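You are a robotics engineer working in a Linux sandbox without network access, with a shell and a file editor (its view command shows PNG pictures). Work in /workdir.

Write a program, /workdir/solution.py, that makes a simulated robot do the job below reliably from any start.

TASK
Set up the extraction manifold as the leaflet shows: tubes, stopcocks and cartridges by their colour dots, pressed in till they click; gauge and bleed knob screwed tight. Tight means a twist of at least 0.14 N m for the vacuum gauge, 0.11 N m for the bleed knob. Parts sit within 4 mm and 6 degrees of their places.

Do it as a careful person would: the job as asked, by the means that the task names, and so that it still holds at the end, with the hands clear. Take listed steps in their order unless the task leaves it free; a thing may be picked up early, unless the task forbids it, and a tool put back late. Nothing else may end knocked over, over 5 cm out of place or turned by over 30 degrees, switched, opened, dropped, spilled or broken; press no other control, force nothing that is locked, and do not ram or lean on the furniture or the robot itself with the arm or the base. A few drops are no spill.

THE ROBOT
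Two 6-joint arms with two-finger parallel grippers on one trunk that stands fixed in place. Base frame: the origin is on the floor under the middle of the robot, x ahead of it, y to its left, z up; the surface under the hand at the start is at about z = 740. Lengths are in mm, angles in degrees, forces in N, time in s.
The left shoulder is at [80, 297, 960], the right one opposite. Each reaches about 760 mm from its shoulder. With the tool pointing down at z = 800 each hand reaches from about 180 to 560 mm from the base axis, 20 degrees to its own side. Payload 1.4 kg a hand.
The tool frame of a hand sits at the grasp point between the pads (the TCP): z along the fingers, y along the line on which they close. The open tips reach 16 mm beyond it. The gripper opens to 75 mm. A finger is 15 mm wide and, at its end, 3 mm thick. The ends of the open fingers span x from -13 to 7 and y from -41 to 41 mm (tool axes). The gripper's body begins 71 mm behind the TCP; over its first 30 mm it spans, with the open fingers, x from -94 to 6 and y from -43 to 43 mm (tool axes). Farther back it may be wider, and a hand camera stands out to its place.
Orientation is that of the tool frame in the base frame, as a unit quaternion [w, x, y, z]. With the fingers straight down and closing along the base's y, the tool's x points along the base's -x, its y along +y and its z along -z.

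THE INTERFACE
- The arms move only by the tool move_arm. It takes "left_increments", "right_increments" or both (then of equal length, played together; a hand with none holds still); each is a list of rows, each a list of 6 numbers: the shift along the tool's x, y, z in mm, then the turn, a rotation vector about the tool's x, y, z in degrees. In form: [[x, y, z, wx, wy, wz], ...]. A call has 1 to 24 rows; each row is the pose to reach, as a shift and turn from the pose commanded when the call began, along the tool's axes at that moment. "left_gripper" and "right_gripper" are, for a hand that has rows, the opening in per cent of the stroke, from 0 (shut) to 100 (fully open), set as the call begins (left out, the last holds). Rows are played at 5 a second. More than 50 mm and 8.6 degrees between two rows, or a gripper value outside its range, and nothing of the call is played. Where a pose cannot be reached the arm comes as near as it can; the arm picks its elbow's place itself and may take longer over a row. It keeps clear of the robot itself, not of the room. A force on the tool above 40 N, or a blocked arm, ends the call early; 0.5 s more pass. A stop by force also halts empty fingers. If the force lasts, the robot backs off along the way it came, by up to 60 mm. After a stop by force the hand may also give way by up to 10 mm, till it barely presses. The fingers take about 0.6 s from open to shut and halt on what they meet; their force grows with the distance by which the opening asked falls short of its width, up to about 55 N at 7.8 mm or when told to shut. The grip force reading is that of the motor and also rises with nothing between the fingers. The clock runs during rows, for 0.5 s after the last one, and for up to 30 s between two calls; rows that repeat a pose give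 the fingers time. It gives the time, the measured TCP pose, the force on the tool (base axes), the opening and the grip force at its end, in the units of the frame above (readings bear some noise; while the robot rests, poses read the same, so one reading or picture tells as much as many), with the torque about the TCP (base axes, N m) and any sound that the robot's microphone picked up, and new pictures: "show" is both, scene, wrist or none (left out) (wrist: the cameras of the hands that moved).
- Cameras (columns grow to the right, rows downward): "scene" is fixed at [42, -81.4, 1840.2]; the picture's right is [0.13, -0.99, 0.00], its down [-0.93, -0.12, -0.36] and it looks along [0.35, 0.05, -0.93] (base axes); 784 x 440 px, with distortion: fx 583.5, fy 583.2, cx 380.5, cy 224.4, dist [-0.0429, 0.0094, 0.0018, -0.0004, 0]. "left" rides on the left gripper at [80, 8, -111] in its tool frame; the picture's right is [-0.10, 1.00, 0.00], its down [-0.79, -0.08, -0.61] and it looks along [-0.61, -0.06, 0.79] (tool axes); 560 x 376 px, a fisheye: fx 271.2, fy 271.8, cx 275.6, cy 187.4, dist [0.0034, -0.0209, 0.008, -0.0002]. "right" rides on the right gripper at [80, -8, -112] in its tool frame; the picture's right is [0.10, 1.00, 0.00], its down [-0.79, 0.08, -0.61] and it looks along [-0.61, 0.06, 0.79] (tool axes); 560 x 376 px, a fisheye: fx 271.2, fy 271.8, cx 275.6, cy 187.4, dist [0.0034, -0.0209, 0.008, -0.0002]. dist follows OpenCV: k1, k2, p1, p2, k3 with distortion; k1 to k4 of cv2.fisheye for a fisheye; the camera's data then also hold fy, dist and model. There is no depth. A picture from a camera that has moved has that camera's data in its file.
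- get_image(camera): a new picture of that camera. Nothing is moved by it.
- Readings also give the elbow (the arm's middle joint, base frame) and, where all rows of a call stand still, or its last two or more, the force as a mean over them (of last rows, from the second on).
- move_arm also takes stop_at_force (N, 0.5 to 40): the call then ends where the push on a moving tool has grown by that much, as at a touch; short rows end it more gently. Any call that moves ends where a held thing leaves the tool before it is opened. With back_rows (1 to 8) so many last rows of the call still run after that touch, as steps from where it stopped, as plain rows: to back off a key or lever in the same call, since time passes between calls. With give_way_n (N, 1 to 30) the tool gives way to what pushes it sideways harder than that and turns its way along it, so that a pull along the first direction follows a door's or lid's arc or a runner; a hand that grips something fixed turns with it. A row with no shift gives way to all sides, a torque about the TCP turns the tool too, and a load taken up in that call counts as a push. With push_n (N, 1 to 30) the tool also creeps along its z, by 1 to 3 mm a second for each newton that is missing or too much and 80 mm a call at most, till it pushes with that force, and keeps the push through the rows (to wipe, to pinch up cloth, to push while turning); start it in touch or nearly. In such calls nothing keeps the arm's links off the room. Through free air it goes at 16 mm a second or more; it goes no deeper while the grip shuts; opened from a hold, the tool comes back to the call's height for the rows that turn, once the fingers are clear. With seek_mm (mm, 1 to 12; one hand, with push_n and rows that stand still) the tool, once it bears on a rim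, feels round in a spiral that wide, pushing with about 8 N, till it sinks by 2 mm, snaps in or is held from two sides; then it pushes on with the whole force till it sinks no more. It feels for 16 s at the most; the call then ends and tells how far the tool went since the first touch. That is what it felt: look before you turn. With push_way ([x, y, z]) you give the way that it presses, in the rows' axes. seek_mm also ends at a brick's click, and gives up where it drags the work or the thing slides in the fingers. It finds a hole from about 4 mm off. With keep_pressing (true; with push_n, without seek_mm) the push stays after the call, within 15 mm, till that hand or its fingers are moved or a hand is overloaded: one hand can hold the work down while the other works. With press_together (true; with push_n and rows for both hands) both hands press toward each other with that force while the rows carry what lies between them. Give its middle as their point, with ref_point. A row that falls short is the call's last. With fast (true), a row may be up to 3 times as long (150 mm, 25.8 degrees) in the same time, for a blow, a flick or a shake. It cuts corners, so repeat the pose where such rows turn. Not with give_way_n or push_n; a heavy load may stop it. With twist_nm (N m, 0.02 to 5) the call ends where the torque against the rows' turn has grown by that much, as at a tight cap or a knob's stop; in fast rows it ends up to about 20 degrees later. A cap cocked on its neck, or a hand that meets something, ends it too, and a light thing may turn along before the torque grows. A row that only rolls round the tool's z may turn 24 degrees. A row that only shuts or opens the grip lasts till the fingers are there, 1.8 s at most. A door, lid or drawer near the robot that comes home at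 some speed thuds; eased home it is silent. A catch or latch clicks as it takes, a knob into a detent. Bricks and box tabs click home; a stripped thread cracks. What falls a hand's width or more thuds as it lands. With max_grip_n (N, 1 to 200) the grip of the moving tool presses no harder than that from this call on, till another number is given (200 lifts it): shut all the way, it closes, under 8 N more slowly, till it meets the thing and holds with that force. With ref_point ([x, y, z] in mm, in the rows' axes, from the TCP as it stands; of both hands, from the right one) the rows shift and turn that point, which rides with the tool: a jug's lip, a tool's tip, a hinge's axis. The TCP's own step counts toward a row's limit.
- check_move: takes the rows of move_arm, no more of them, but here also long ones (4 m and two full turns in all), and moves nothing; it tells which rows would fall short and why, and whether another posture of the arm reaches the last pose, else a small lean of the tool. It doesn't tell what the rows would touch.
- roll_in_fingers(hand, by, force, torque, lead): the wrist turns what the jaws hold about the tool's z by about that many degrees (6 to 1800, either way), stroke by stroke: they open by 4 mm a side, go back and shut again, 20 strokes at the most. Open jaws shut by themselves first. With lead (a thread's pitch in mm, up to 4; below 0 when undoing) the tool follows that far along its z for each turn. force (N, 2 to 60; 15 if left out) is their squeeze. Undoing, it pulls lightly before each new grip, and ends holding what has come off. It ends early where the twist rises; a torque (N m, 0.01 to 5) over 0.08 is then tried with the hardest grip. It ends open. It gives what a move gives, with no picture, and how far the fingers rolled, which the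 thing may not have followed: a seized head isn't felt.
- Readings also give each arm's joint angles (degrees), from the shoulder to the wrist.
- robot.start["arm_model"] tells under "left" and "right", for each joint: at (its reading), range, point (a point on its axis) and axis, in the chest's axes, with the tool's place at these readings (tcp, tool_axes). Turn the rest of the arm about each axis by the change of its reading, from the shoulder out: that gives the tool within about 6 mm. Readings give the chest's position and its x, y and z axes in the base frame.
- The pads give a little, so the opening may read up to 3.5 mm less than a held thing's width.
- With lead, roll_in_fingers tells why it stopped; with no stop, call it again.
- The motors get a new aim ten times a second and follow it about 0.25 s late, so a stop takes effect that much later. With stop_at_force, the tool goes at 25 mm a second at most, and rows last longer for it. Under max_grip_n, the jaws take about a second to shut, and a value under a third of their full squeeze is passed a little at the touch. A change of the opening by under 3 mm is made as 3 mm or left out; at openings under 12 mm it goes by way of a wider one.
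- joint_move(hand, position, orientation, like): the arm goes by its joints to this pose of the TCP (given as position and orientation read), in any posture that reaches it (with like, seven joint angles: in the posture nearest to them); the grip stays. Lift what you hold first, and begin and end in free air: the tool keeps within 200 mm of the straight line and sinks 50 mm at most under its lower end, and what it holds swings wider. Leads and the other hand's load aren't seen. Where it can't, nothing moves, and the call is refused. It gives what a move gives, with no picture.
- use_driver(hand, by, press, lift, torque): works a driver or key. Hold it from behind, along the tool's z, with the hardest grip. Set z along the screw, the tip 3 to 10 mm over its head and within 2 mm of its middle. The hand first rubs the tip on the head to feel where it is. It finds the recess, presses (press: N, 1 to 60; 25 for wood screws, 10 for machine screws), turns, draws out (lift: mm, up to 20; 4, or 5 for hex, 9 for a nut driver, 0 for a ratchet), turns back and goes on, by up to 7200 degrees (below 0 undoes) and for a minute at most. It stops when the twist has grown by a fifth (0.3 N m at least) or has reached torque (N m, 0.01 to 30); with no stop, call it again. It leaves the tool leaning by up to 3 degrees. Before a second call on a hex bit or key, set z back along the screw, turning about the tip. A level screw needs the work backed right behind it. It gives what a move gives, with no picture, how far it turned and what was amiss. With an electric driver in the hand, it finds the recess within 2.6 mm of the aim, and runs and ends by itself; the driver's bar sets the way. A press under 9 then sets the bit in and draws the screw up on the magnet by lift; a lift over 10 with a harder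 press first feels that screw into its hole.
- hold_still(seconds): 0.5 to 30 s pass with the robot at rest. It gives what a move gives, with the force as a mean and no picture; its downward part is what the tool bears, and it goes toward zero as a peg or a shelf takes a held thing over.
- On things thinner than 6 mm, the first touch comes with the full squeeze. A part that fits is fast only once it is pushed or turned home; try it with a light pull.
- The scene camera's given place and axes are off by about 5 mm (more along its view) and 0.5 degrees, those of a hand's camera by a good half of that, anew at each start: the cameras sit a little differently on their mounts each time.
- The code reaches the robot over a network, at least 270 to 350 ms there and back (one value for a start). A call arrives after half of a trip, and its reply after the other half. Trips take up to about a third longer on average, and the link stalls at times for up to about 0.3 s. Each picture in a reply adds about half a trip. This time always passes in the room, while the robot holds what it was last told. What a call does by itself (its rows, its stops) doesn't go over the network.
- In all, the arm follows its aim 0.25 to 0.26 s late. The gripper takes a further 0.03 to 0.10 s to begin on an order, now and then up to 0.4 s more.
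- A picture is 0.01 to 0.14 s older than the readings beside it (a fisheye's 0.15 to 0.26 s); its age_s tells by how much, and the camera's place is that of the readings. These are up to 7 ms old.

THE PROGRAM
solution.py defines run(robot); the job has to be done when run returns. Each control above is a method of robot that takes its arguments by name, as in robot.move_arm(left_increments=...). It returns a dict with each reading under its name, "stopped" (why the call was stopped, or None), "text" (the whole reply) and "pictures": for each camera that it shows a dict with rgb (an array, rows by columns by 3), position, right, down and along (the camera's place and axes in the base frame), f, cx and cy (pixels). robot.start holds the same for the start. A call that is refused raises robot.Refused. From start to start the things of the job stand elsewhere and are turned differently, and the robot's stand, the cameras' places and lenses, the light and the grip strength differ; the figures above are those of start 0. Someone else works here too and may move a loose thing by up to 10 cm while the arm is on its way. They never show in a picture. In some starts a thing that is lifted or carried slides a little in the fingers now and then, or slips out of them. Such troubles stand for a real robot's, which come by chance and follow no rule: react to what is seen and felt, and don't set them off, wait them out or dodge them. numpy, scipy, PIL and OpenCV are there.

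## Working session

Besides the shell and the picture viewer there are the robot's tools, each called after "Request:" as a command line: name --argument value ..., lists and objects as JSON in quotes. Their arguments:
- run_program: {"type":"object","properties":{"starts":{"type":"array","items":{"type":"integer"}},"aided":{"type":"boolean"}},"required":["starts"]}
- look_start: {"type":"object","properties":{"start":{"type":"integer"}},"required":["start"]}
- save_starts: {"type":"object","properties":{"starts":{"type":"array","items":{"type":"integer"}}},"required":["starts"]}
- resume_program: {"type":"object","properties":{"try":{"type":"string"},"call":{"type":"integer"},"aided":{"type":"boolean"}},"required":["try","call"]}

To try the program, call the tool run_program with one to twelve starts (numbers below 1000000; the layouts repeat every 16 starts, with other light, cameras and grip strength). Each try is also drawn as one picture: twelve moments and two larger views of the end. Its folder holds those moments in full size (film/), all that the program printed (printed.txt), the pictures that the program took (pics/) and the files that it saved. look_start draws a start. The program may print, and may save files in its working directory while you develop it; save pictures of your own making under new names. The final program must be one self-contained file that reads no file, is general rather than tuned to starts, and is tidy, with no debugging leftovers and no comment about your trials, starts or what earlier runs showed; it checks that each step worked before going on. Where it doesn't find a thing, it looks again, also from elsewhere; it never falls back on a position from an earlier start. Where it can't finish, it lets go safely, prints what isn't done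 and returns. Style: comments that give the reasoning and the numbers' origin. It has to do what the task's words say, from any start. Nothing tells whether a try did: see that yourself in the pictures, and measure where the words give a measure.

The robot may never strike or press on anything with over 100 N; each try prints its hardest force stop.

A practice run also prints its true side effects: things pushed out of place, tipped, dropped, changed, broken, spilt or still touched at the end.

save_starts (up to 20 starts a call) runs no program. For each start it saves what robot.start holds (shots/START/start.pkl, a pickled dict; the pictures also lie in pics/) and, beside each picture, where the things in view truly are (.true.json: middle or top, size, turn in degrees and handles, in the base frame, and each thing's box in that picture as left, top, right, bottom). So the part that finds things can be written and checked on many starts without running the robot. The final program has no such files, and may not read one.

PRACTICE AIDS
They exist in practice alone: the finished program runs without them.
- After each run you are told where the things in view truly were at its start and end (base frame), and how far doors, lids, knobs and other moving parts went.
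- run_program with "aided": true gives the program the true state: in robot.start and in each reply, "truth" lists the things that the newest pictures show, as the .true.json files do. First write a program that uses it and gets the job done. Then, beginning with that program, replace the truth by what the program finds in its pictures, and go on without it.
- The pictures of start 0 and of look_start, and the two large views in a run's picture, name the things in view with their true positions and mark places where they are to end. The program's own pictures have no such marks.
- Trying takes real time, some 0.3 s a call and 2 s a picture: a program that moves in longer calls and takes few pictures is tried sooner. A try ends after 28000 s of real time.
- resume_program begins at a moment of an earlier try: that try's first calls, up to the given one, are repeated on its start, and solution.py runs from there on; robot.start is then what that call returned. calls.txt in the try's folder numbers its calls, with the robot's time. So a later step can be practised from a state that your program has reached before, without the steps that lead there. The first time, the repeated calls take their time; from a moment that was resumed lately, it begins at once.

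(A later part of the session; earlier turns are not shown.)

View /workdir/v/a.png

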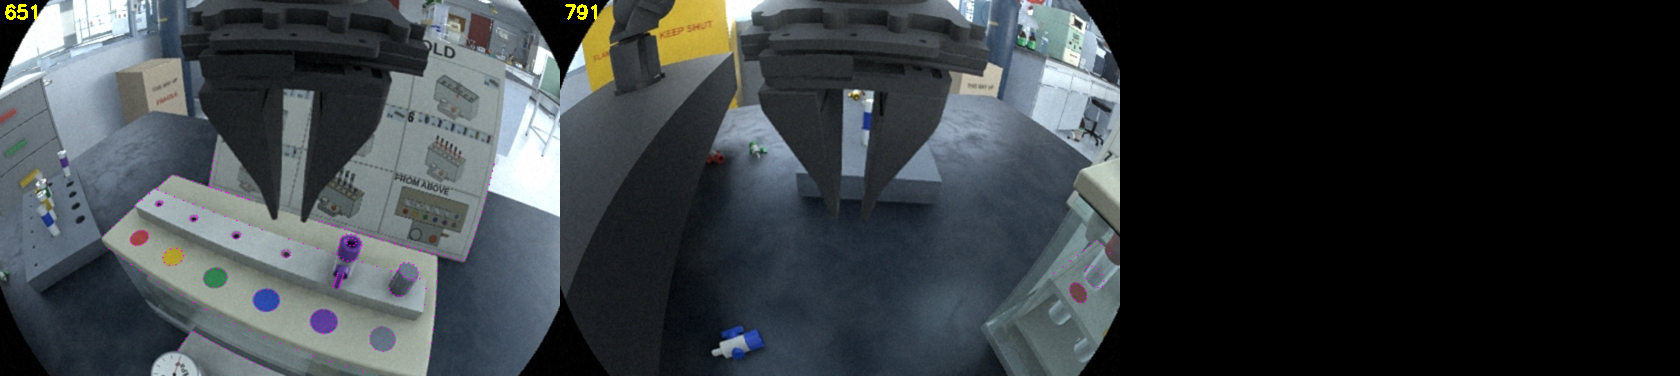

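```bash
cd /workdir; wc -l src/*.py; cat src/g_belief.py
```

```text
   103 src/a_base.py
   149 src/b_shapes.py
   191 src/b_things.py
   324 src/c_vision.py
   146 src/d_arm.py
    80 src/e_world.py
   473 src/f_plan.py
   276 src/g_belief.py
   395 src/h_scout.py
   275 src/i_hands.py
   169 src/j_job.py
  2581 total


# ---------------------------------------------------------------- where the hands truly are

class Belief:
    """A Kalman filter over the errors of the arms' readings and of the things' places.

    An arm's error is a row in its tool frame, and the sum of many small causes. The mean and the
    spread of each are those that pictures of fixed things showed.
    """
    CAUSES = np.array(
        # A part that holds only near the posture of the last picture.
        [(0, 0.6)] * 3 + [(0, 0.08)] * 3
        # Offsets of the joints.
        + [(0, 0.8), (0, 0.4), (0, 0.4), (0, 2.3), (0, 1.6), (0, 2.0)]
        # The hand's weight bends the shoulder and two joints of the wrist, and takes up the play of these two.
        + [(0.14, 0.06), (0.35, 0.2), (0.35, 0.4), (0.13, 0.1), (0.13, 0.1)]
        # The shoulder sits a little off and leans back, and each link sits a little off on the one before.
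        + [(0, 4), (0, 4), (-2.2, 4), (0, 0.2), (-0.97, 0.45), (0, 0.1)] + ([(0, 0.7)] * 3 + [(0, 0.11)] * 3) * 7)
    MASS_CENTRE = np.array([-OFFSET, 0, -130])

    def __init__(self, world):
        self.world = world
        self.anchors = dict.fromkeys(HANDS, np.zeros(6))
        sizes = [len(self.CAUSES)] * 2 + [6] * len(world.things)
        ends = np.cumsum(sizes)
        self.slots = {key: np.arange(end - size, end) for key, size, end in zip([*HANDS, *world.things], sizes, ends)}
        self.mean, self.covariance = np.zeros(ends[-1]), np.eye(ends[-1])
        for hand in HANDS:
            self.mean[self.slots[hand]] = np.divide(*self.CAUSES.T)

    def nearness(self, hand, joints):
        return np.exp(-0.5 * (np.linalg.norm(joints - self.anchors[hand]) / 30) ** 2)

    def terms(self, hand, joints):
        """What each cause, at the size of its spread, does to the tool at these joints."""
        frames, slopes = links(hand, joints), joint_slopes(hand, joints)
        down = -frames[6][2, :3]
        weight = np.r_[np.degrees(down), np.cross(self.MASS_CENTRE, down)] @ slopes / 100
        columns = [np.eye(6) * self.nearness(hand, joints), slopes, (slopes * weight)[:, [1, 3, 4]],
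                   (slopes * np.tanh(10 * weight))[:, 3:5]]
        for T in inverse(frames[6]) @ np.array([pose(shoulder(hand))] + frames):
            axes = T[:3, :3]
            columns.append(np.block([[axes, np.radians(np.cross(T[:3, 3], axes.T)).T], [0 * axes, axes]]))
        return np.hstack(columns) * self.CAUSES[:, 1]

    def error(self, hand, joints):
        return from_row(self.terms(hand, joints) @ self.mean[self.slots[hand]])

    def spread(self, key, joints=None):
        """The spread of a thing's row, or of a hand's at these joints."""
        terms = np.eye(6) if joints is None else self.terms(key, joints)
        return np.sqrt(np.diag(terms @ self.covariance[np.ix_(self.slots[key], self.slots[key])] @ terms.T))

    def loosen(self, key, spread, kept=1.0):
        """Add doubt to a thing's place, or to the local part of a hand's; keep a share of the old."""
        slot = self.slots[key][:6]
        self.mean[slot] *= kept
        self.covariance[slot] *= kept
        self.covariance[:, slot] *= kept
        self.covariance[slot, slot] += np.square(spread)

    def arrive(self, hand, joints):
        """Move the local part to a new posture; friction renews a little of it even in the same."""
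        kept = 0.8 * self.nearness(hand, joints)
        self.loosen(hand, np.sqrt(1 - kept ** 2), kept)
        self.anchors[hand] = joints

    def learn(self, hand, joints, fit, seen):
        """Take in what a fit says about the hand and the things seen, each with its number in it."""
        numbers = [0, *seen.values()]
        cells = np.concatenate([6 * k + np.arange(6) for k in numbers])
        spreads = np.concatenate([fit.spreads[k] for k in numbers])
        # Taking the fit's own prior out again leaves what the picture alone has told.
        certainty = np.linalg.inv(fit.covariance[np.ix_(cells, cells)])
        pull, certainty = certainty @ fit.rows.ravel()[cells], certainty - np.eye(len(cells))
        terms = np.zeros((len(cells), len(self.mean)))
        terms[:6, self.slots[hand]] = self.terms(hand, joints)
        for row, thing in enumerate(seen, 1):
            terms[6 * row + np.arange(6), self.slots[thing]] = 1
        terms /= spreads[:, None]
        cross = self.covariance @ terms.T
        gain = cross @ np.linalg.inv(np.eye(len(cells)) + certainty @ terms @ cross)
        self.mean += gain @ pull
        self.covariance -= gain @ certainty @ cross.T
        self.covariance = (self.covariance + self.covariance.T) / 2
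        for thing in self.world.placed():
            if thing.seat is None:
                self.world.put(thing, nudged(thing.pose, self.mean[self.slots[thing]] * (1, 1, 1, 1, 1, not thing.is_round())))
            self.mean[self.slots[thing]] = 0


class View:
    """A hand's picture with the readings that belong to it."""

    def __init__(self, arm, data):
        self.arm, self.data, self.gap = arm, data, arm.gap
        arm.sense(Picture(data).place @ inverse(arm.given_mount))
        self.read, self.joints = arm.trailing(arm.lag) @ arm.read, arm.joints
        self.load, self.hold = arm.load, arm.hold

    @functools.lru_cache(maxsize=2)
    def picture(self):
        picture, view = Picture(self.data), inverse(self.arm.mount)
        for front, side in itertools.product((False, True), (1, -1)):
            finger = (FINGER + (0, self.gap / 2, 0))[(FINGER[:, 0] > 7) | (not front)] * (1, side, 1)
            for part in (finger[finger[:, 2] > -31], finger[finger[:, 2] < -29]):
                picture.hide(apply(view, part), front)
        picture.hide(apply(view, BODY), True)
        return picture

    def tool(self):
        return self.read @ self.arm.belief.error(self.arm.hand, self.joints)

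    def camera(self):
        return self.tool() @ self.arm.mount


class Arm:
    """One arm, moved by true poses: what the belief knows of its error is allowed for."""

    def __init__(self, robot, hand, belief):
        self.robot, self.hand, self.belief = robot, hand, belief
        self.load = self.hold = self.grasp = self.width = self.span = self.doubts = None
        self.refuge, self.heard, self.joints, self.lag = 0.0, '', np.zeros(6), 0.0
        self.note(robot.start)
        self.aim = self.read
        self.mount = self.given_mount = inverse(self.read) @ Picture(robot.start['pictures'][hand]).place

    def sense(self, read):
        """Take in a reading of the pose. No weight loads the first joint, so the arm trails its motor by its play."""
        joints = posture(self.hand, read)
        self.read, self.joints, self.lag = read, joints, np.clip(self.lag + joints[0] - self.joints[0], -PLAY, PLAY)

    def trailing(self, lag):
        return spun(2, -SIDE[self.hand] * lag, shoulder(self.hand)) @ pose(-shoulder(self.hand))

    def note(self, reply):
        quaternion = np.roll(reply[self.hand + '_orientation'], -1)
        self.sense(pose(reply[self.hand + '_position'], Rotation.from_quat(quaternion).as_matrix()))
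        self.gap = reply[self.hand + '_finger_gap']
        self.force = np.array(reply[self.hand + '_wrist_force'])
        self.torque = np.array(reply[self.hand + '_ft_torque'])
        self.stopped, self.text = reply.get('stopped'), reply.get('text', '')
        self.heard += self.text.partition('heard')[2]

    def place(self):
        return self.trailing(self.lag) @ self.read @ self.belief.error(self.hand, self.joints)

    def view(self):
        return View(self, self.robot.get_image(camera=self.hand)['pictures'][self.hand])

    def calibrate(self, views):
        """Find the camera's place on the hand from the open fingers, the one sharp thing in a mean."""
        picture = Picture({**views[0].data, 'rgb': np.mean([view.data['rgb'] for view in views], 0)})
        fit = Fit(picture, pose(), self.given_mount, [0] * 6)
        if fit.add(finger_outline(), pose(), [2.5, 2.5, 3, 0.3, 0.3, 0.3], held=True):
            self.mount = inverse(fit.view(1))

    def play(self, rows, opening=None, **options):
        """One call of move_arm; False if it was stopped. `aim` keeps count of the commanded pose."""
        if opening is not None:
            options[self.hand + '_gripper'] = float(np.clip(100 * opening / STROKE, 0, 100))
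        try:
            self.note(self.robot.move_arm(**{self.hand + '_increments': np.round(rows, 3).tolist()}, **options))
        except self.robot.Refused as refusal:
            raise Trouble(f'a move was refused: {refusal}') from refusal
        short = 'out of reach' in self.text
        if short or self.stopped and 'stop_at_force' not in options:
            self.aim = self.read
        else:
            # A touch leaves the aim on the rows' line, as far as the tool got.
            way, got = rows[-1][:3], to_row(inverse(self.aim) @ self.read)[:3]
            self.aim = self.aim @ from_row(rows[-1] * (np.clip(way @ got / (way @ way + 1e-6), 0, 1) if self.stopped else 1))
        if self.load and self.gap < self.width - PAD_GIVE:
            raise Trouble(f'the {self.lose().name} slipped out')
        if short:
            raise Trouble(f'the {self.hand} arm falls short')
        return not self.stopped

    def follow(self, poses, trust=1.0, wait=False, **options):
        """Go through true poses; False if stopped.

        Friction leaves the hand about 1 mm behind its aim. Going on the same way the lag stays, so
        the rows count from the reading (trust 1); going to and fro they count from the aim (0).
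        """
        self.aim = self.aim @ from_row(trust * to_row(inverse(self.aim) @ self.read))
        for first in range(0, len(poses), 23):
            # A first row that stands still lasts until the fingers are there.
            joints, lag, last = self.joints - self.lag * np.eye(6)[0], self.lag, np.zeros(6)
            rows = [last] * (wait and not first)
            for T in poses[first:first + 23]:
                swing = joints[0]
                for _ in range(2):
                    joints = np.clip(posture(self.hand, T @ inverse(self.belief.error(self.hand, joints))), *RANGES.T)
                # To swing the arm at all, its motor first has to cross the play.
                lag = np.clip(lag + 4 * (joints[0] - swing), -PLAY, PLAY)
                step = to_row(inverse(self.aim @ from_row(last)) @ self.trailing(-lag) @ links(self.hand, joints)[6])
                last = to_row(from_row(last) @ from_row(within_a_row(step)))
                rows.append(last)
            if not self.play(rows, **options):
                return False
        return True

    def line(self, T, step=8.0, **options):
        start = self.place()
        row = to_row(inverse(start) @ T)
        count = int(max(np.linalg.norm(row[:3]), 3 * np.linalg.norm(row[3:])) / step) + 1
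        return self.follow([start @ from_row(row * (k + 1) / count) for k in range(count)], **options)

    def swing(self, end, **options):
        """A straight move of the joints that starts and ends softly."""
        start = posture(self.hand, self.place())
        length, angle = sweep(self.hand, start, end)
        count = int(max(length / 26, angle / 5)) + 3
        shares = (1 - np.cos(np.pi * np.arange(1, count + 1) / count)) / 2
        if not self.follow([links(self.hand, start + (end - start) * share)[6] for share in shares], 0.4, **options):
            raise Trouble(f'the {self.hand} arm was stopped on its way')

    def grip(self, opening, **options):
        self.play(np.zeros((1, 6)), opening, **options)

    def relax(self):
        """Take off what the hand still presses with."""
        if apart(self.aim, self.read)[0] > 2:
            self.follow([self.place()] * int(apart(self.aim, self.read)[1] / 8 + 1), 0)

    def bear(self, force):
        """One step toward pushing the held thing straight down with a force; False if it was stopped.

        The wrist is far softer than the shoulder, so a plain move down would lever the thing sideways.
        Instead each joint makes up most of what its torque lacks for an upright force at the thing's foot.
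        """
        back, joints = self.read[:3, :3].T, posture(self.hand, self.aim)
        wanted = force * back @ EZ
        lack = np.r_[back @ self.force - wanted, 1000 * back @ self.torque - np.cross(self.hold[:3, 3], wanted)]
        joints = np.clip(joints + 0.8 * stretch(self.hand, self.joints, lack), *RANGES.T)
        excess = max(1, *np.divide(apart(self.read, links(self.hand, joints)[6]), OVERREACH))
        joints = self.joints + (joints - self.joints) / excess
        return self.play([within_a_row(to_row(inverse(self.aim) @ links(self.hand, joints)[6]))] * 2)

    def press(self, most, rim=np.inf):
        """Press the held thing down, harder by steps and one more after it has snapped, and ease off. True if it has.

        It is given up on if three light pushes have not got its foot below the height `rim`.
        """
        start, self.heard = (self.place() @ self.hold)[:3, 3], ''
        for force in range(8, most + 1, 3):
            snapped, stopped = 'snap' in self.heard, not self.bear(force)
            # The links bend, so the readings sink by 0.3 to 0.8 mm a newton; more means that it has slid off.
            foot = (self.place() @ self.hold)[:3, 3]
            slid = np.hypot(*(foot - start)[:2]) > 7 + 0.35 * force or start[2] - foot[2] > 10 + 0.8 * force
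            if snapped or stopped or slid or force > 11 and foot[2] + 0.3 * self.force[2] > rim:
                break
        for _ in range(6):
            if self.force[2] > 3:
                self.bear(max(self.force[2] - 14, -2))
        return 'snap' in self.heard

    def take(self, thing, hold, width, span):
        """Note that a thing is in the hand: its pose there, its width between the pads and at its widest."""
        self.load, self.hold, self.grasp, self.width, self.span, self.doubts = thing, hold, hold, width, span, 0
        thing.holder, thing.seat, thing.vouched = self, None, False

    def lose(self):
        """Note that the held thing is no longer in the hand."""
        thing, self.load = self.load, None
        thing.pose, thing.holder, thing.astray = self.place() @ self.hold, None, True
        return thing

    def withdraw(self):
        """Straight up to the height at which the last travel ended, which is in free air."""
        rise, self.refuge = self.refuge - self.place()[2, 3], 0.0
        if rise > 5:
            self.relax()
            self.line(raised(self.place(), rise))
```

```bash
cd /workdir; cat src/i_hands.py
```

```text
# ---------------------------------------------------------------- taking and placing

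# Where to try next if a part misses its hole: across and along the closing line. Across comes
# first, as only that way can a part have shifted between the pads.
ASIDE = ((0, 0), (0, 0), (1.5, 0), (-1.5, 0), (0, 1.5), (0, -1.5), (3, 0), (-3, 0), (4.5, 0), (-4.5, 0))


class Handler(Scout):
    """Takes things and puts them down, each time aiming from a picture taken just before."""

    def lower(self, arm, T, step):
        """Go down to a pose or till something bears; friction can fake a light touch, so it is tried twice."""
        for force in (6, 11):
            if arm.line(T, step, stop_at_force=force) or arm.place()[2, 3] < T[2, 3] + 6.5:
                return

    def approach(self, arm, site, frame_, opening):
        """Bring the open fingers round a thing."""
        thing = site.thing

        def at(height):
            return raised(thing.pose @ frame_, height)

        self.travel(arm, at(site.hover(frame_)), opening)
        self.confirm(arm, thing)
        if max(apart(site.at, thing.pose)) > 6:
            raise Trouble(f'the {thing.name} is not quite where it seemed')
        if site.hover(frame_) > 36:
            arm.line(at(site.hover(frame_) - 9), 4)
        arm.line(at(18), 6)
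        if thing.seat is None:
            self.confirm(arm, thing)
        self.lower(arm, at(0), 4)
        if apart(arm.place(), at(0))[0] > 7:
            thing.astray = thing.seat is None
            raise Trouble(f'the fingers do not get round the {thing.name}')

    def seize(self, arm, site, number):
        thing, table = site.thing, site.table
        frame_, width, span = table.frame[number], table.width[number], table.span[number]
        opening = site.opening(arm.hand, frame_, span)
        self.approach(arm, site, frame_, opening)
        # The pads bring a thing into the middle and square it to themselves; the rest of a miss stays.
        miss = to_row(inverse(arm.place()) @ thing.pose @ frame_) * (1, 0, 1, 0, 1, 0)
        arm.grip(0, max_grip_n=200)
        if not width - PAD_GIVE < arm.gap < span + 2.5:
            thing.astray = thing.seat is None or arm.gap < width
            arm.grip(opening)
            raise Trouble(f'the fingers missed the {thing.name}')
        if thing is self.world.lid:
            frame_ = table.frame[table.key == table.key[number]][0]
        arm.take(thing, from_row(miss) @ inverse(frame_), width, span)

    def put(self, arm, site):
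        """Set the held thing into a site and let go of it."""
        thing, taken, planned, spin = arm.load, arm.hold, None, None

        def at(height):
            return raised(site.place() @ spin @ inverse(arm.hold), height)

        for across, along in ASIDE:
            # A thing that has slid far in the fingers needs another pose of the hand.
            for _ in range(2):
                if planned is None or max(apart(planned, arm.hold)) > 6:
                    planned, (cost, spin) = arm.hold, site.spin_for(arm.hand, arm.hold, arm.span)
                    if np.isinf(cost):
                        raise Trouble(f'the {thing.name} lies badly in the hand')
                    self.travel(arm, at(site.lift))
                    if site.seat is self.world.tray or site.twist:
                        self.confirm(arm, site.seat)
                    else:
                        self.match(arm.view(), [site.seat])
            arm.line(at(site.depth + 12), 3.5)
            self.match(arm.view(), [site.seat])
            self.check_aim(arm, site, taken)
            closing = unit(at(0)[:3, 1] * (1, 1, 0))
            aside = across * np.cross(closing, EZ) + along * closing
            aim = pose(aside) @ at(0)
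            # Near full stretch a small turn of the tool is a large one of the elbow, which overshoots.
            if site.seat is self.world.lid and apart(aim, arm.place())[1] < 2.5:
                aim = pose(aside - self.offset(arm, site)) @ arm.place()
            # Short steps use up the joints' friction before the part meets the rim.
            for height in (5.5, 3, 2.5, 2):
                arm.line(raised(aim, site.depth + height), 2, stop_at_force=8)
                if height < 4 and np.hypot(*(self.offset(arm, site) - aside)[:2]) < 0.6:
                    break
            if site.seat is self.world.lid:
                seated = self.touch_down(arm, site, aim) and self.click_home(arm, site)
            else:
                self.lower(arm, raised(aim, 0 if site.slide else -4), 2 if site.depth < 30 else 4.5)
                seated = self.offset(arm, site)[2] < max(3.5, site.depth / 6)
            if seated and (not site.twist or self.start_thread(arm, site)):
                self.release(arm, site, spun(2, -site.twist) @ spin)
                return
            # A cartridge that slid off goes back the way it came, or its flange could hook under the next one's.
            if site.seat is self.world.lid and self.offset(arm, site)[2] < -2:
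                arm.line(raised(aim, site.depth + 5), 4, trust=0)
            rise = site.depth + 14 - self.offset(arm, site)[2]
            if rise < 2 and not seated:
                raise Trouble(f'something is in the way of the {thing.name}')
            arm.line(raised(arm.place(), rise), 5, trust=0)
        raise Trouble(f'the {thing.name} does not go in')

    def check_aim(self, arm, site, taken):
        """Refuse a try that would be blind; `taken` is how the thing lay in the hand at first."""
        thing, lid = arm.load, self.world.lid
        if site.seat is lid and lid.missed > 1:
            raise Impasse('the lid is not seen in its place')
        # With a third doubt one try has failed, and the foot of a long part that no picture explains can be anywhere.
        shifted = arm.doubts > 2 and thing.kind in ('tube', 'cartridge')
        # The tip of a cartridge that has slid far is known well enough for the tray's wide holes, not for a stopcock.
        if site.seat is lid and thing.kind == 'cartridge' and apart(taken, arm.hold)[0] > 6:
            shifted |= any(np.isfinite(hole.spin_for(arm.hand, arm.hold, arm.span)[0]) for hole in free_holes(self.world, thing))
        if shifted:
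            raise Trouble(f'the {thing.name} has shifted in the hand')

    def offset(self, arm, site):
        """How far the foot of the thing in the hand is from its place."""
        return (arm.place() @ arm.hold - site.place())[:3, 3]

    def start_thread(self, arm, site):
        """Press a valve part into its hole and turn it a little. True if it then holds against a light pull."""
        arm.press(8)
        arm.relax()
        turned = arm.place() @ arm.hold @ spun(2, -site.twist) @ inverse(arm.hold)
        arm.line(raised(turned, -0.5), 12, trust=0)
        arm.line(raised(turned, 9), 1.5, trust=0, stop_at_force=7)
        return (arm.place() - turned)[2, 3] < 4.5 and arm.line(turned, 2, trust=0)

    def touch_down(self, arm, site, aim):
        """Set a part onto its socket. A cartridge is tight from the start, so one that sinks freely has missed."""
        for height in (site.depth - 4, site.depth - 7):
            arm.line(raised(aim, height), 1.5)
            # Friction alone keeps the hand up to 1.5 mm behind.
            if arm.load.kind != 'cartridge' or self.offset(arm, site)[2] > height + 1.7:
                return True
        return False

    def click_home(self, arm, site):
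        """Press a part into its socket till it snaps. False if it has missed the socket.

        One that is in but does not snap stays there: pulling it out would lift the lid.
        """
        part, rim = arm.load, site.depth - 2.5
        # The fits take up to 25 N, and friction in the joints eats some 6 N of what is asked.
        for most in (32, 41):
            # Unlike a cartridge, the other parts drop most of the way.
            part.done = arm.press(most, np.inf if part.kind == 'cartridge' else site.place()[2, 3] + rim)
            offset = self.offset(arm, site)
            if part.done or np.hypot(*offset[:2]) > 4.5 or not -4 < offset[2] < rim:
                return part.done
        return True

    def release(self, arm, site, spin):
        thing = arm.load
        frame_ = spin @ inverse(arm.hold)
        arm.relax()
        if site.seat is None:
            site.local = pose(self.offset(arm, site) * (1, 1, 0)) @ site.local
        arm.load = thing.holder = None
        self.settle(thing, site, spin)
        arm.grip(site.opening(arm.hand, frame_, arm.span))
        arm.line(raised(arm.place(), site.hover(frame_)))

    def set_down(self, arm):
        """Get rid of a held thing where it can be taken anew: in a free hole, or else on the bench."""
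        thing = arm.load
        for find in (free_holes, free_spots):
            sites = find(self.world, thing)
            costs = [site.spin_for(arm.hand, arm.hold, arm.span)[0] for site in sites]
            for k in np.argsort(costs)[:2]:
                if arm.load and np.isfinite(costs[k]):
                    with contextlib.suppress(Trouble):
                        self.put(arm, sites[k])
        if arm.load:
            self.let_go(arm)

    def let_go(self, arm):
        """Lower a held thing, leaning as it does, onto the most open spot in reach."""
        thing, room, now = arm.load, bench_room(self.world, arm.load), pose(axes=arm.place()[:3, :3])
        points = skin(thing.solids(now @ arm.hold))[:, :3]
        height = BENCH + 30 - min(points[:, 2].min(), -12)
        spots = [spun(2, swing, shoulder(arm.hand) * (1, 1, 0)) @ spun(2, yaw, (radius, 0, height))
                 for swing in range(-72, 73, 8) for radius in (280, 350, 420) for yaw in range(0, 360, 20)]
        spot = min(spots, key=lambda T: strain(posture(arm.hand, T @ now)) + self.world.bad_luck(T @ now)
                   + 600 / max(room(apply(T, points)).min(), 1))
        self.world.mishaps.append(spot @ now)
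        self.travel(arm, spot @ now)
        self.lower(arm, raised(spot @ now, -36), 3)
        arm.relax()
        arm.lose()
        arm.grip(STROKE)
        arm.withdraw()

    def fetch(self, site):
        """Get a small thing out of an awkward place with any pinch, and put it where it can be taken properly."""
        hand, frame_, opening = rough_grip(site)
        arm, thing = self.arms[hand], site.thing
        self.approach(arm, site, frame_, opening)
        arm.grip(0, max_grip_n=25)
        if arm.gap < 3:
            thing.astray = True
            arm.grip(opening)
            raise Trouble(f'the fingers missed the {thing.name}')
        # It may still turn between the pads, so only nearly shut fingers mean that it is lost.
        arm.take(thing, inverse(frame_), PAD_GIVE + 3, opening)
        arm.withdraw()
        self.let_go(arm)

    def drag(self, site):
        """Pull the lid along the bench toward where it can be lifted."""
        pull = best_drag(self.world, site)
        if pull is None:
            raise Impasse('the lid is out of reach')
        hand, frame_, hook, shift = pull
        arm, opening = self.arms[hand], 60 if hook else 32
        self.approach(arm, site, frame_, opening)
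        if not hook:
            arm.grip(0, max_grip_n=30)
        # The soft wrist is set against the lid's friction of about 2 N, and a hook is kept down.
        start, force = arm.place(), 2 * unit(shift) - 1.0 * hook * EZ
        count = int(np.linalg.norm(shift) / 7) + 1
        arm.follow([straining(hand, pose(shift * k / count) @ start, force * min(1, k / 3), 16 * EZ)
                    for k in range(1, count + 1)], 0, stop_at_force=18)
        arm.relax()
        self.world.put(site.thing, pose((arm.place() - start)[:3, 3] * (1, 1, 0)) @ site.thing.pose)
        site.thing.astray = True
        arm.grip(opening)
        arm.withdraw()

    def recover(self, thing, sites):
        """Get back to empty hands and a known place for the thing."""
        for arm in self.arms.values():
            arm.withdraw()
            if arm.load:
                self.set_down(arm)
        self.catch_up()
        if thing.astray:
            self.relocate(thing, sites)

    def bring(self, thing, goals):
        """Carry a thing to one of the sites that `goals` gives, with as many stops and new tries as it needs."""
        sites, reason = goals(), 'it takes too many stops'
        for _ in range(10):
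            try:
                self.recover(thing, sites)
                local = thing.pose if thing.seat is None else inverse(thing.seat.pose) @ thing.pose
                start, ends = Site(self.world, thing, thing.seat, local, thing.depth), goals()
                if not ends:
                    return
                leg = route(self.world, start, ends)
                if leg:
                    hand, number, end = leg
                    arm, sites = self.arms[hand], [start, end]
                    self.seize(arm, start, number)
                    arm.line(raised(arm.place(), start.lift))
                    self.put(arm, end)
                    if end in ends:
                        return
                    # A stopcock that was held by the very tips may have turned, so it is looked at again.
                    thing.astray = thing.kind == 'stopcock' and not start.table.firm[number]
                elif thing is self.world.lid and start.own.high[:, 2].max() < BENCH + LID_TOP + 5:
                    self.drag(start)
                elif thing.kind in RESTS and thing.seat is None:
                    self.fetch(start)
                else:
                    raise Impasse(f'no hand can bring the {thing.name} to its place')
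            except Impasse:
                raise
            except Trouble as trouble:
                reason = trouble
                self.world.mishaps += [arm.place() for arm in self.arms.values()]
        raise Impasse(f'gave up on the {thing.name}: {reason}')
```

```bash
cd /workdir; cat src/j_job.py; cat src/a_base.py
```

```text
# ---------------------------------------------------------------- the job

# Valve parts: how deep they drop before the thread takes, how deep they end, the pitch, and a
# grip that slips at about 0.35 N m. So the fingers act as a torque wrench, at twice what is asked.
THREADS = {'gauge': (4.5, 8.5, 1.25, 24), 'knob': (0, 6.5, 1.1, 26)}
# The twist that counts as tight, over what the joints' friction takes: 0.14 N m and three times the
# noise of a mean of two readings.
TIGHT = 0.195


class Job(Handler):
    """The steps of the leaflet."""

    def __init__(self, robot):
        super().__init__(robot)
        self.reasons = {}

    def fit(self, thing, seat, place, depth, slides=(0,)):
        def goals():
            there = thing.seat is seat and not thing.astray and apart(thing.pose, seat.pose @ pose(place))[0] < 10
            return [] if there else [Site(self.world, thing, seat, pose(place), depth, slide) for slide in slides]

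        self.bring(thing, goals)

    def fit_valve(self, thing):
        depth = THREADS[thing.kind][0]
        self.fit(thing, self.world.tank, (*VALVE_HOLES[thing.kind], BLOCK_TOP - depth), depth)
        self.screw(thing)

    def screw(self, thing):
        """Turn a valve part clockwise, stroke by stroke, till the fingers slip on it."""
        world, (first, last, pitch, squeeze) = self.world, THREADS[thing.kind]
        hole = pose((*VALVE_HOLES[thing.kind], BLOCK_TOP))
        hand, frame_, angle = best_stroke(Site(world, thing, world.tank, raised(hole, -last)))
        arm, width = self.arms[hand], ROUND_GRIPS[thing.kind][0]
        angles, opening = np.linspace(0, angle, int(angle / 7.5) + 2), width + 2 * SLACK
        site = Site(world, thing, world.tank, raised(hole, -thing.depth))
        thing.pose = site.at

        def at(angle_, depth):
            return world.tank.pose @ raised(hole, -min(depth, last)) @ spun(2, -angle_) @ frame_

        # The arm's error changes along the stroke, so its far end gets a picture too.
        self.travel(arm, at(angle, thing.depth - site.hover(frame_)), opening)
        self.match(arm.view())
        self.approach(arm, site, frame_, opening)
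        twists, length = [0.0] * 3, round(360 * (last - first) / pitch)
        for turned in range(round(360 * (thing.depth - first) / pitch), length + 4 * 360, angle):
            # In the first turn the hand runs ahead of the thread, which presses the part into it.
            depth, lead = first + pitch * turned / 360, pitch / 360 + (turned < 360) / angle
            arm.follow([at(a, depth + lead * a) for a in angles[1:]], 0.5, True, opening=0, max_grip_n=squeeze)
            twists.append(arm.torque[2])
            if abs(arm.gap - width) > PAD_GIVE:
                arm.relax()
                arm.grip(opening)
                world.mishaps.append(arm.place())
                thing.astray = turned < 360
                raise Trouble(f'the fingers slipped off the {thing.name}')
            arm.follow([at(a, depth + pitch * angle / 360) for a in angles[-2::-1]], 0, True, opening=opening)
            # No stroke more than needed: at about 0.5 N m the tank begins to turn on the bench.
            thing.done = np.mean(twists[-2:]) > np.clip(np.median(twists), 0, 0.08) + TIGHT
            if turned >= 360:
                thing.depth = last if thing.done else min(depth, last)
                thing.pose = world.tank.pose @ raised(hole, -thing.depth)
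            if thing.done:
                arm.withdraw()
                self.belief.loosen(world.tank, (1.5, 1.5, 0, 0, 0, 1))
                self.confirm(arm, thing)
                return
            # Past the thread's length, a weak twist means that the fingers slip too soon.
            if turned > length + 180:
                squeeze = min(1.1 * squeeze, 45)
        raise Impasse(f'the {thing.name} does not get tight')

    def fit_into_tank(self, thing, height):
        """The rack and the lid: a picture has to show them in place."""
        tank = self.world.tank
        self.fit(thing, tank, (0, 0, height), TANK_RIM - height)
        arm = min(self.arms.values(), key=lambda some: apart(some.place(), tank.pose)[0])
        for skip in range(3):
            if thing in self.match(self.look_at(apply(tank.pose, (0, 0, 140)), skip) if skip else arm.view())[1]:
                if max(apart(thing.pose, raised(tank.pose, height))) < 4:
                    thing.done = True
                    return
        raise Trouble(f'the {thing.name} does not sit right')

    def fit_tube(self, tube):
        """Where the tank's rim is in the hand's way, a tube slides the last bit down its hole."""
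        self.fit(tube, self.world.rack, (PORTS[tube.colour], 0, 4), RACK_TOP - 4, (0, 12, 20, 30))
        tube.done = True

    def stand_up(self, part):
        """A lying part goes into the tray first, while the lid is not yet in the way."""
        with contextlib.suppress(Trouble):
            self.bring(part, lambda: [] if part.seat else free_holes(self.world, part))

    def fit_on_lid(self, part):
        """Stopcocks and the plug go 7 mm into the lid, cartridges 8 mm into the stopcocks."""
        lid, x = self.world.lid, PORTS[part.colour or 'grey']
        height, depth = (LID_TOP + 20, 8) if part.kind == 'cartridge' else (LID_TOP - 7, 7)
        if part.kind == 'cartridge' and not any(t.kind == 'stopcock' and t.colour == part.colour for t in self.world.riders(lid)):
            raise Impasse(f'the {part.name} has no stopcock to go on')
        if part.seat is lid and not part.astray:
            self.press_again(part)
        else:
            self.fit(part, lid, (x, 0, height), depth)
        if not part.done:
            raise Trouble(f'the {part.name} was not heard to click')

    def press_again(self, part):
        """Press a part that stands in its socket, with the grip that suits that place best."""
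        site = Site(self.world, part, part.seat, inverse(part.seat.pose) @ part.pose, part.depth)
        cost, hand, number = transfer(site, site)
        if np.isinf(cost):
            raise Impasse(f'no hand gets at the {part.name}')
        arm, frame_ = self.arms[hand], site.table.frame[number]
        self.seize(arm, site, number)
        self.click_home(arm, site)
        self.release(arm, site, frame_ @ arm.hold)

    def attempt(self, step, things):
        """Do a step for each of the things; one that fails is tried again after the others."""
        for _ in range(3):
            for thing in things:
                if not thing.done:
                    try:
                        step(thing)
                    except Trouble as trouble:
                        self.reasons[thing] = trouble
        return all(thing.done for thing in things)

    def assemble(self):
        world = self.world
        # From the far port to the near one, so that nothing is carried over parts that stand already.
        tubes, cartridges, stopcocks = (sorted(world.parts[kind], key=lambda t: -PORTS[t.colour]) for kind in TRAY_ROWS)
        self.attempt(self.fit_valve, [world.gauge, world.knob])
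        if self.attempt(lambda rack: self.fit_into_tank(rack, TANK_FLOOR), [world.rack]) and self.attempt(self.fit_tube, tubes):
            for cartridge in cartridges:
                self.stand_up(cartridge)
            if self.attempt(lambda lid: self.fit_into_tank(lid, LID_HEIGHT), [world.lid]):
                self.attempt(self.fit_on_lid, [world.plug] + stopcocks)
                # A part that fell between the cartridges in the tray can be got at once these are gone.
                self.attempt(self.fit_on_lid, cartridges + [world.plug] + stopcocks)

    def finish(self):
        """Empty hands, out of the way, and a word on what is left."""
        for arm in self.arms.values():
            with contextlib.suppress(Trouble):
                arm.withdraw()
                if arm.load:
                    self.set_down(arm)
                self.travel(arm, PARKED)
        world = self.world
        for thing in world.things:
            if not thing.done and thing not in (world.tank, world.tray, world.stand, world.leaflet):
                print(f'Not done: the {thing.name} ({self.reasons.get(thing, "an earlier step failed")}).')


def run(robot):
    job = Job(robot)
    try:
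        job.survey()
        job.assemble()
    except Exception as trouble:
        # Whatever has gone wrong, the hands are still to be emptied and the rest is to be reported.
        print(f'Stopped: {trouble}.')
    job.finish()
"""Sets up the extraction manifold with two arms.

Every thing has a model: edges that the cameras match, and solids that the hands keep clear of.
A hand's picture gives the true place of that hand among the things, so each grip and each
insertion is aimed from a picture taken just before it. Lengths are in mm, angles in degrees.
"""
import contextlib
import functools
import itertools
from types import SimpleNamespace

import cv2
import numpy as np
from scipy.ndimage import maximum_filter, minimum_filter
from scipy.optimize import linear_sum_assignment
from scipy.sparse.csgraph import dijkstra
from scipy.spatial.transform import Rotation

BENCH = 740.0
HANDS = ('left', 'right')
EX, EY, EZ = np.eye(3)


class Trouble(Exception):
    """A step that did not work out."""


class Impasse(Trouble):
    """A step that will not work out by trying it again at once."""


# ---------------------------------------------------------------- poses

def turn(axis, angle):
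    """Rotation matrix about the axis 0, 1 or 2. This and the next two also work on arrays."""
    c, s = np.cos(np.radians(angle)), np.sin(np.radians(angle))
    i, j = (axis + 1) % 3, (axis + 2) % 3
    matrix = np.zeros(np.shape(angle) + (3, 3))
    matrix[..., axis, axis] = 1
    matrix[..., i, i] = matrix[..., j, j] = c
    matrix[..., i, j], matrix[..., j, i] = -s, s
    return matrix


def pose(place=(0, 0, 0), axes=np.eye(3)):
    matrix = np.zeros((np.shape(place)[:-1] or axes.shape[:-2]) + (4, 4))
    matrix[..., :3, :3], matrix[..., :3, 3], matrix[..., 3, 3] = axes, place, 1
    return matrix


def spun(axis, angle, place=(0, 0, 0)):
    return pose(place, turn(axis, angle))


def inverse(T):
    return pose(-T[:3, :3].T @ T[:3, 3], T[:3, :3].T)


def apply(T, points):
    return np.asarray(points, float) @ T[:3, :3].T + T[:3, 3]


def from_row(row):
    """Pose of a shift and a rotation vector, as in a row of move_arm."""
    return pose(row[:3], Rotation.from_rotvec(row[3:], degrees=True).as_matrix())


def to_row(T):
    return np.r_[T[:3, 3], Rotation.from_matrix(T[:3, :3]).as_rotvec(degrees=True)]


def nudged(T, row):
    """A pose shifted, and turned about its own origin, by a row in the base's axes."""
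    return pose(T[:3, 3] + row[:3], from_row(row)[:3, :3] @ T[:3, :3])


def apart(A, B):
    """Distance and angle between two poses."""
    row = to_row(inverse(A) @ B)
    return np.linalg.norm(row[:3]), np.linalg.norm(row[3:])


def unit(v):
    return v / (np.linalg.norm(v, axis=-1, keepdims=True) + 1e-12)


def heading(v):
    return np.degrees(np.arctan2(v[1], v[0]))


def angle_between(a, b):
    return np.degrees(np.arccos(np.clip(unit(a) @ unit(b), -1, 1)))


def raised(T, height):
    return pose((0, 0, height)) @ T


def tool_pose(place, azimuth, lean):
    """Fingers down, closing level, their tips swung forward by lean toward the azimuth."""
    return pose(place, turn(2, azimuth) @ turn(1, 180 - lean))
```

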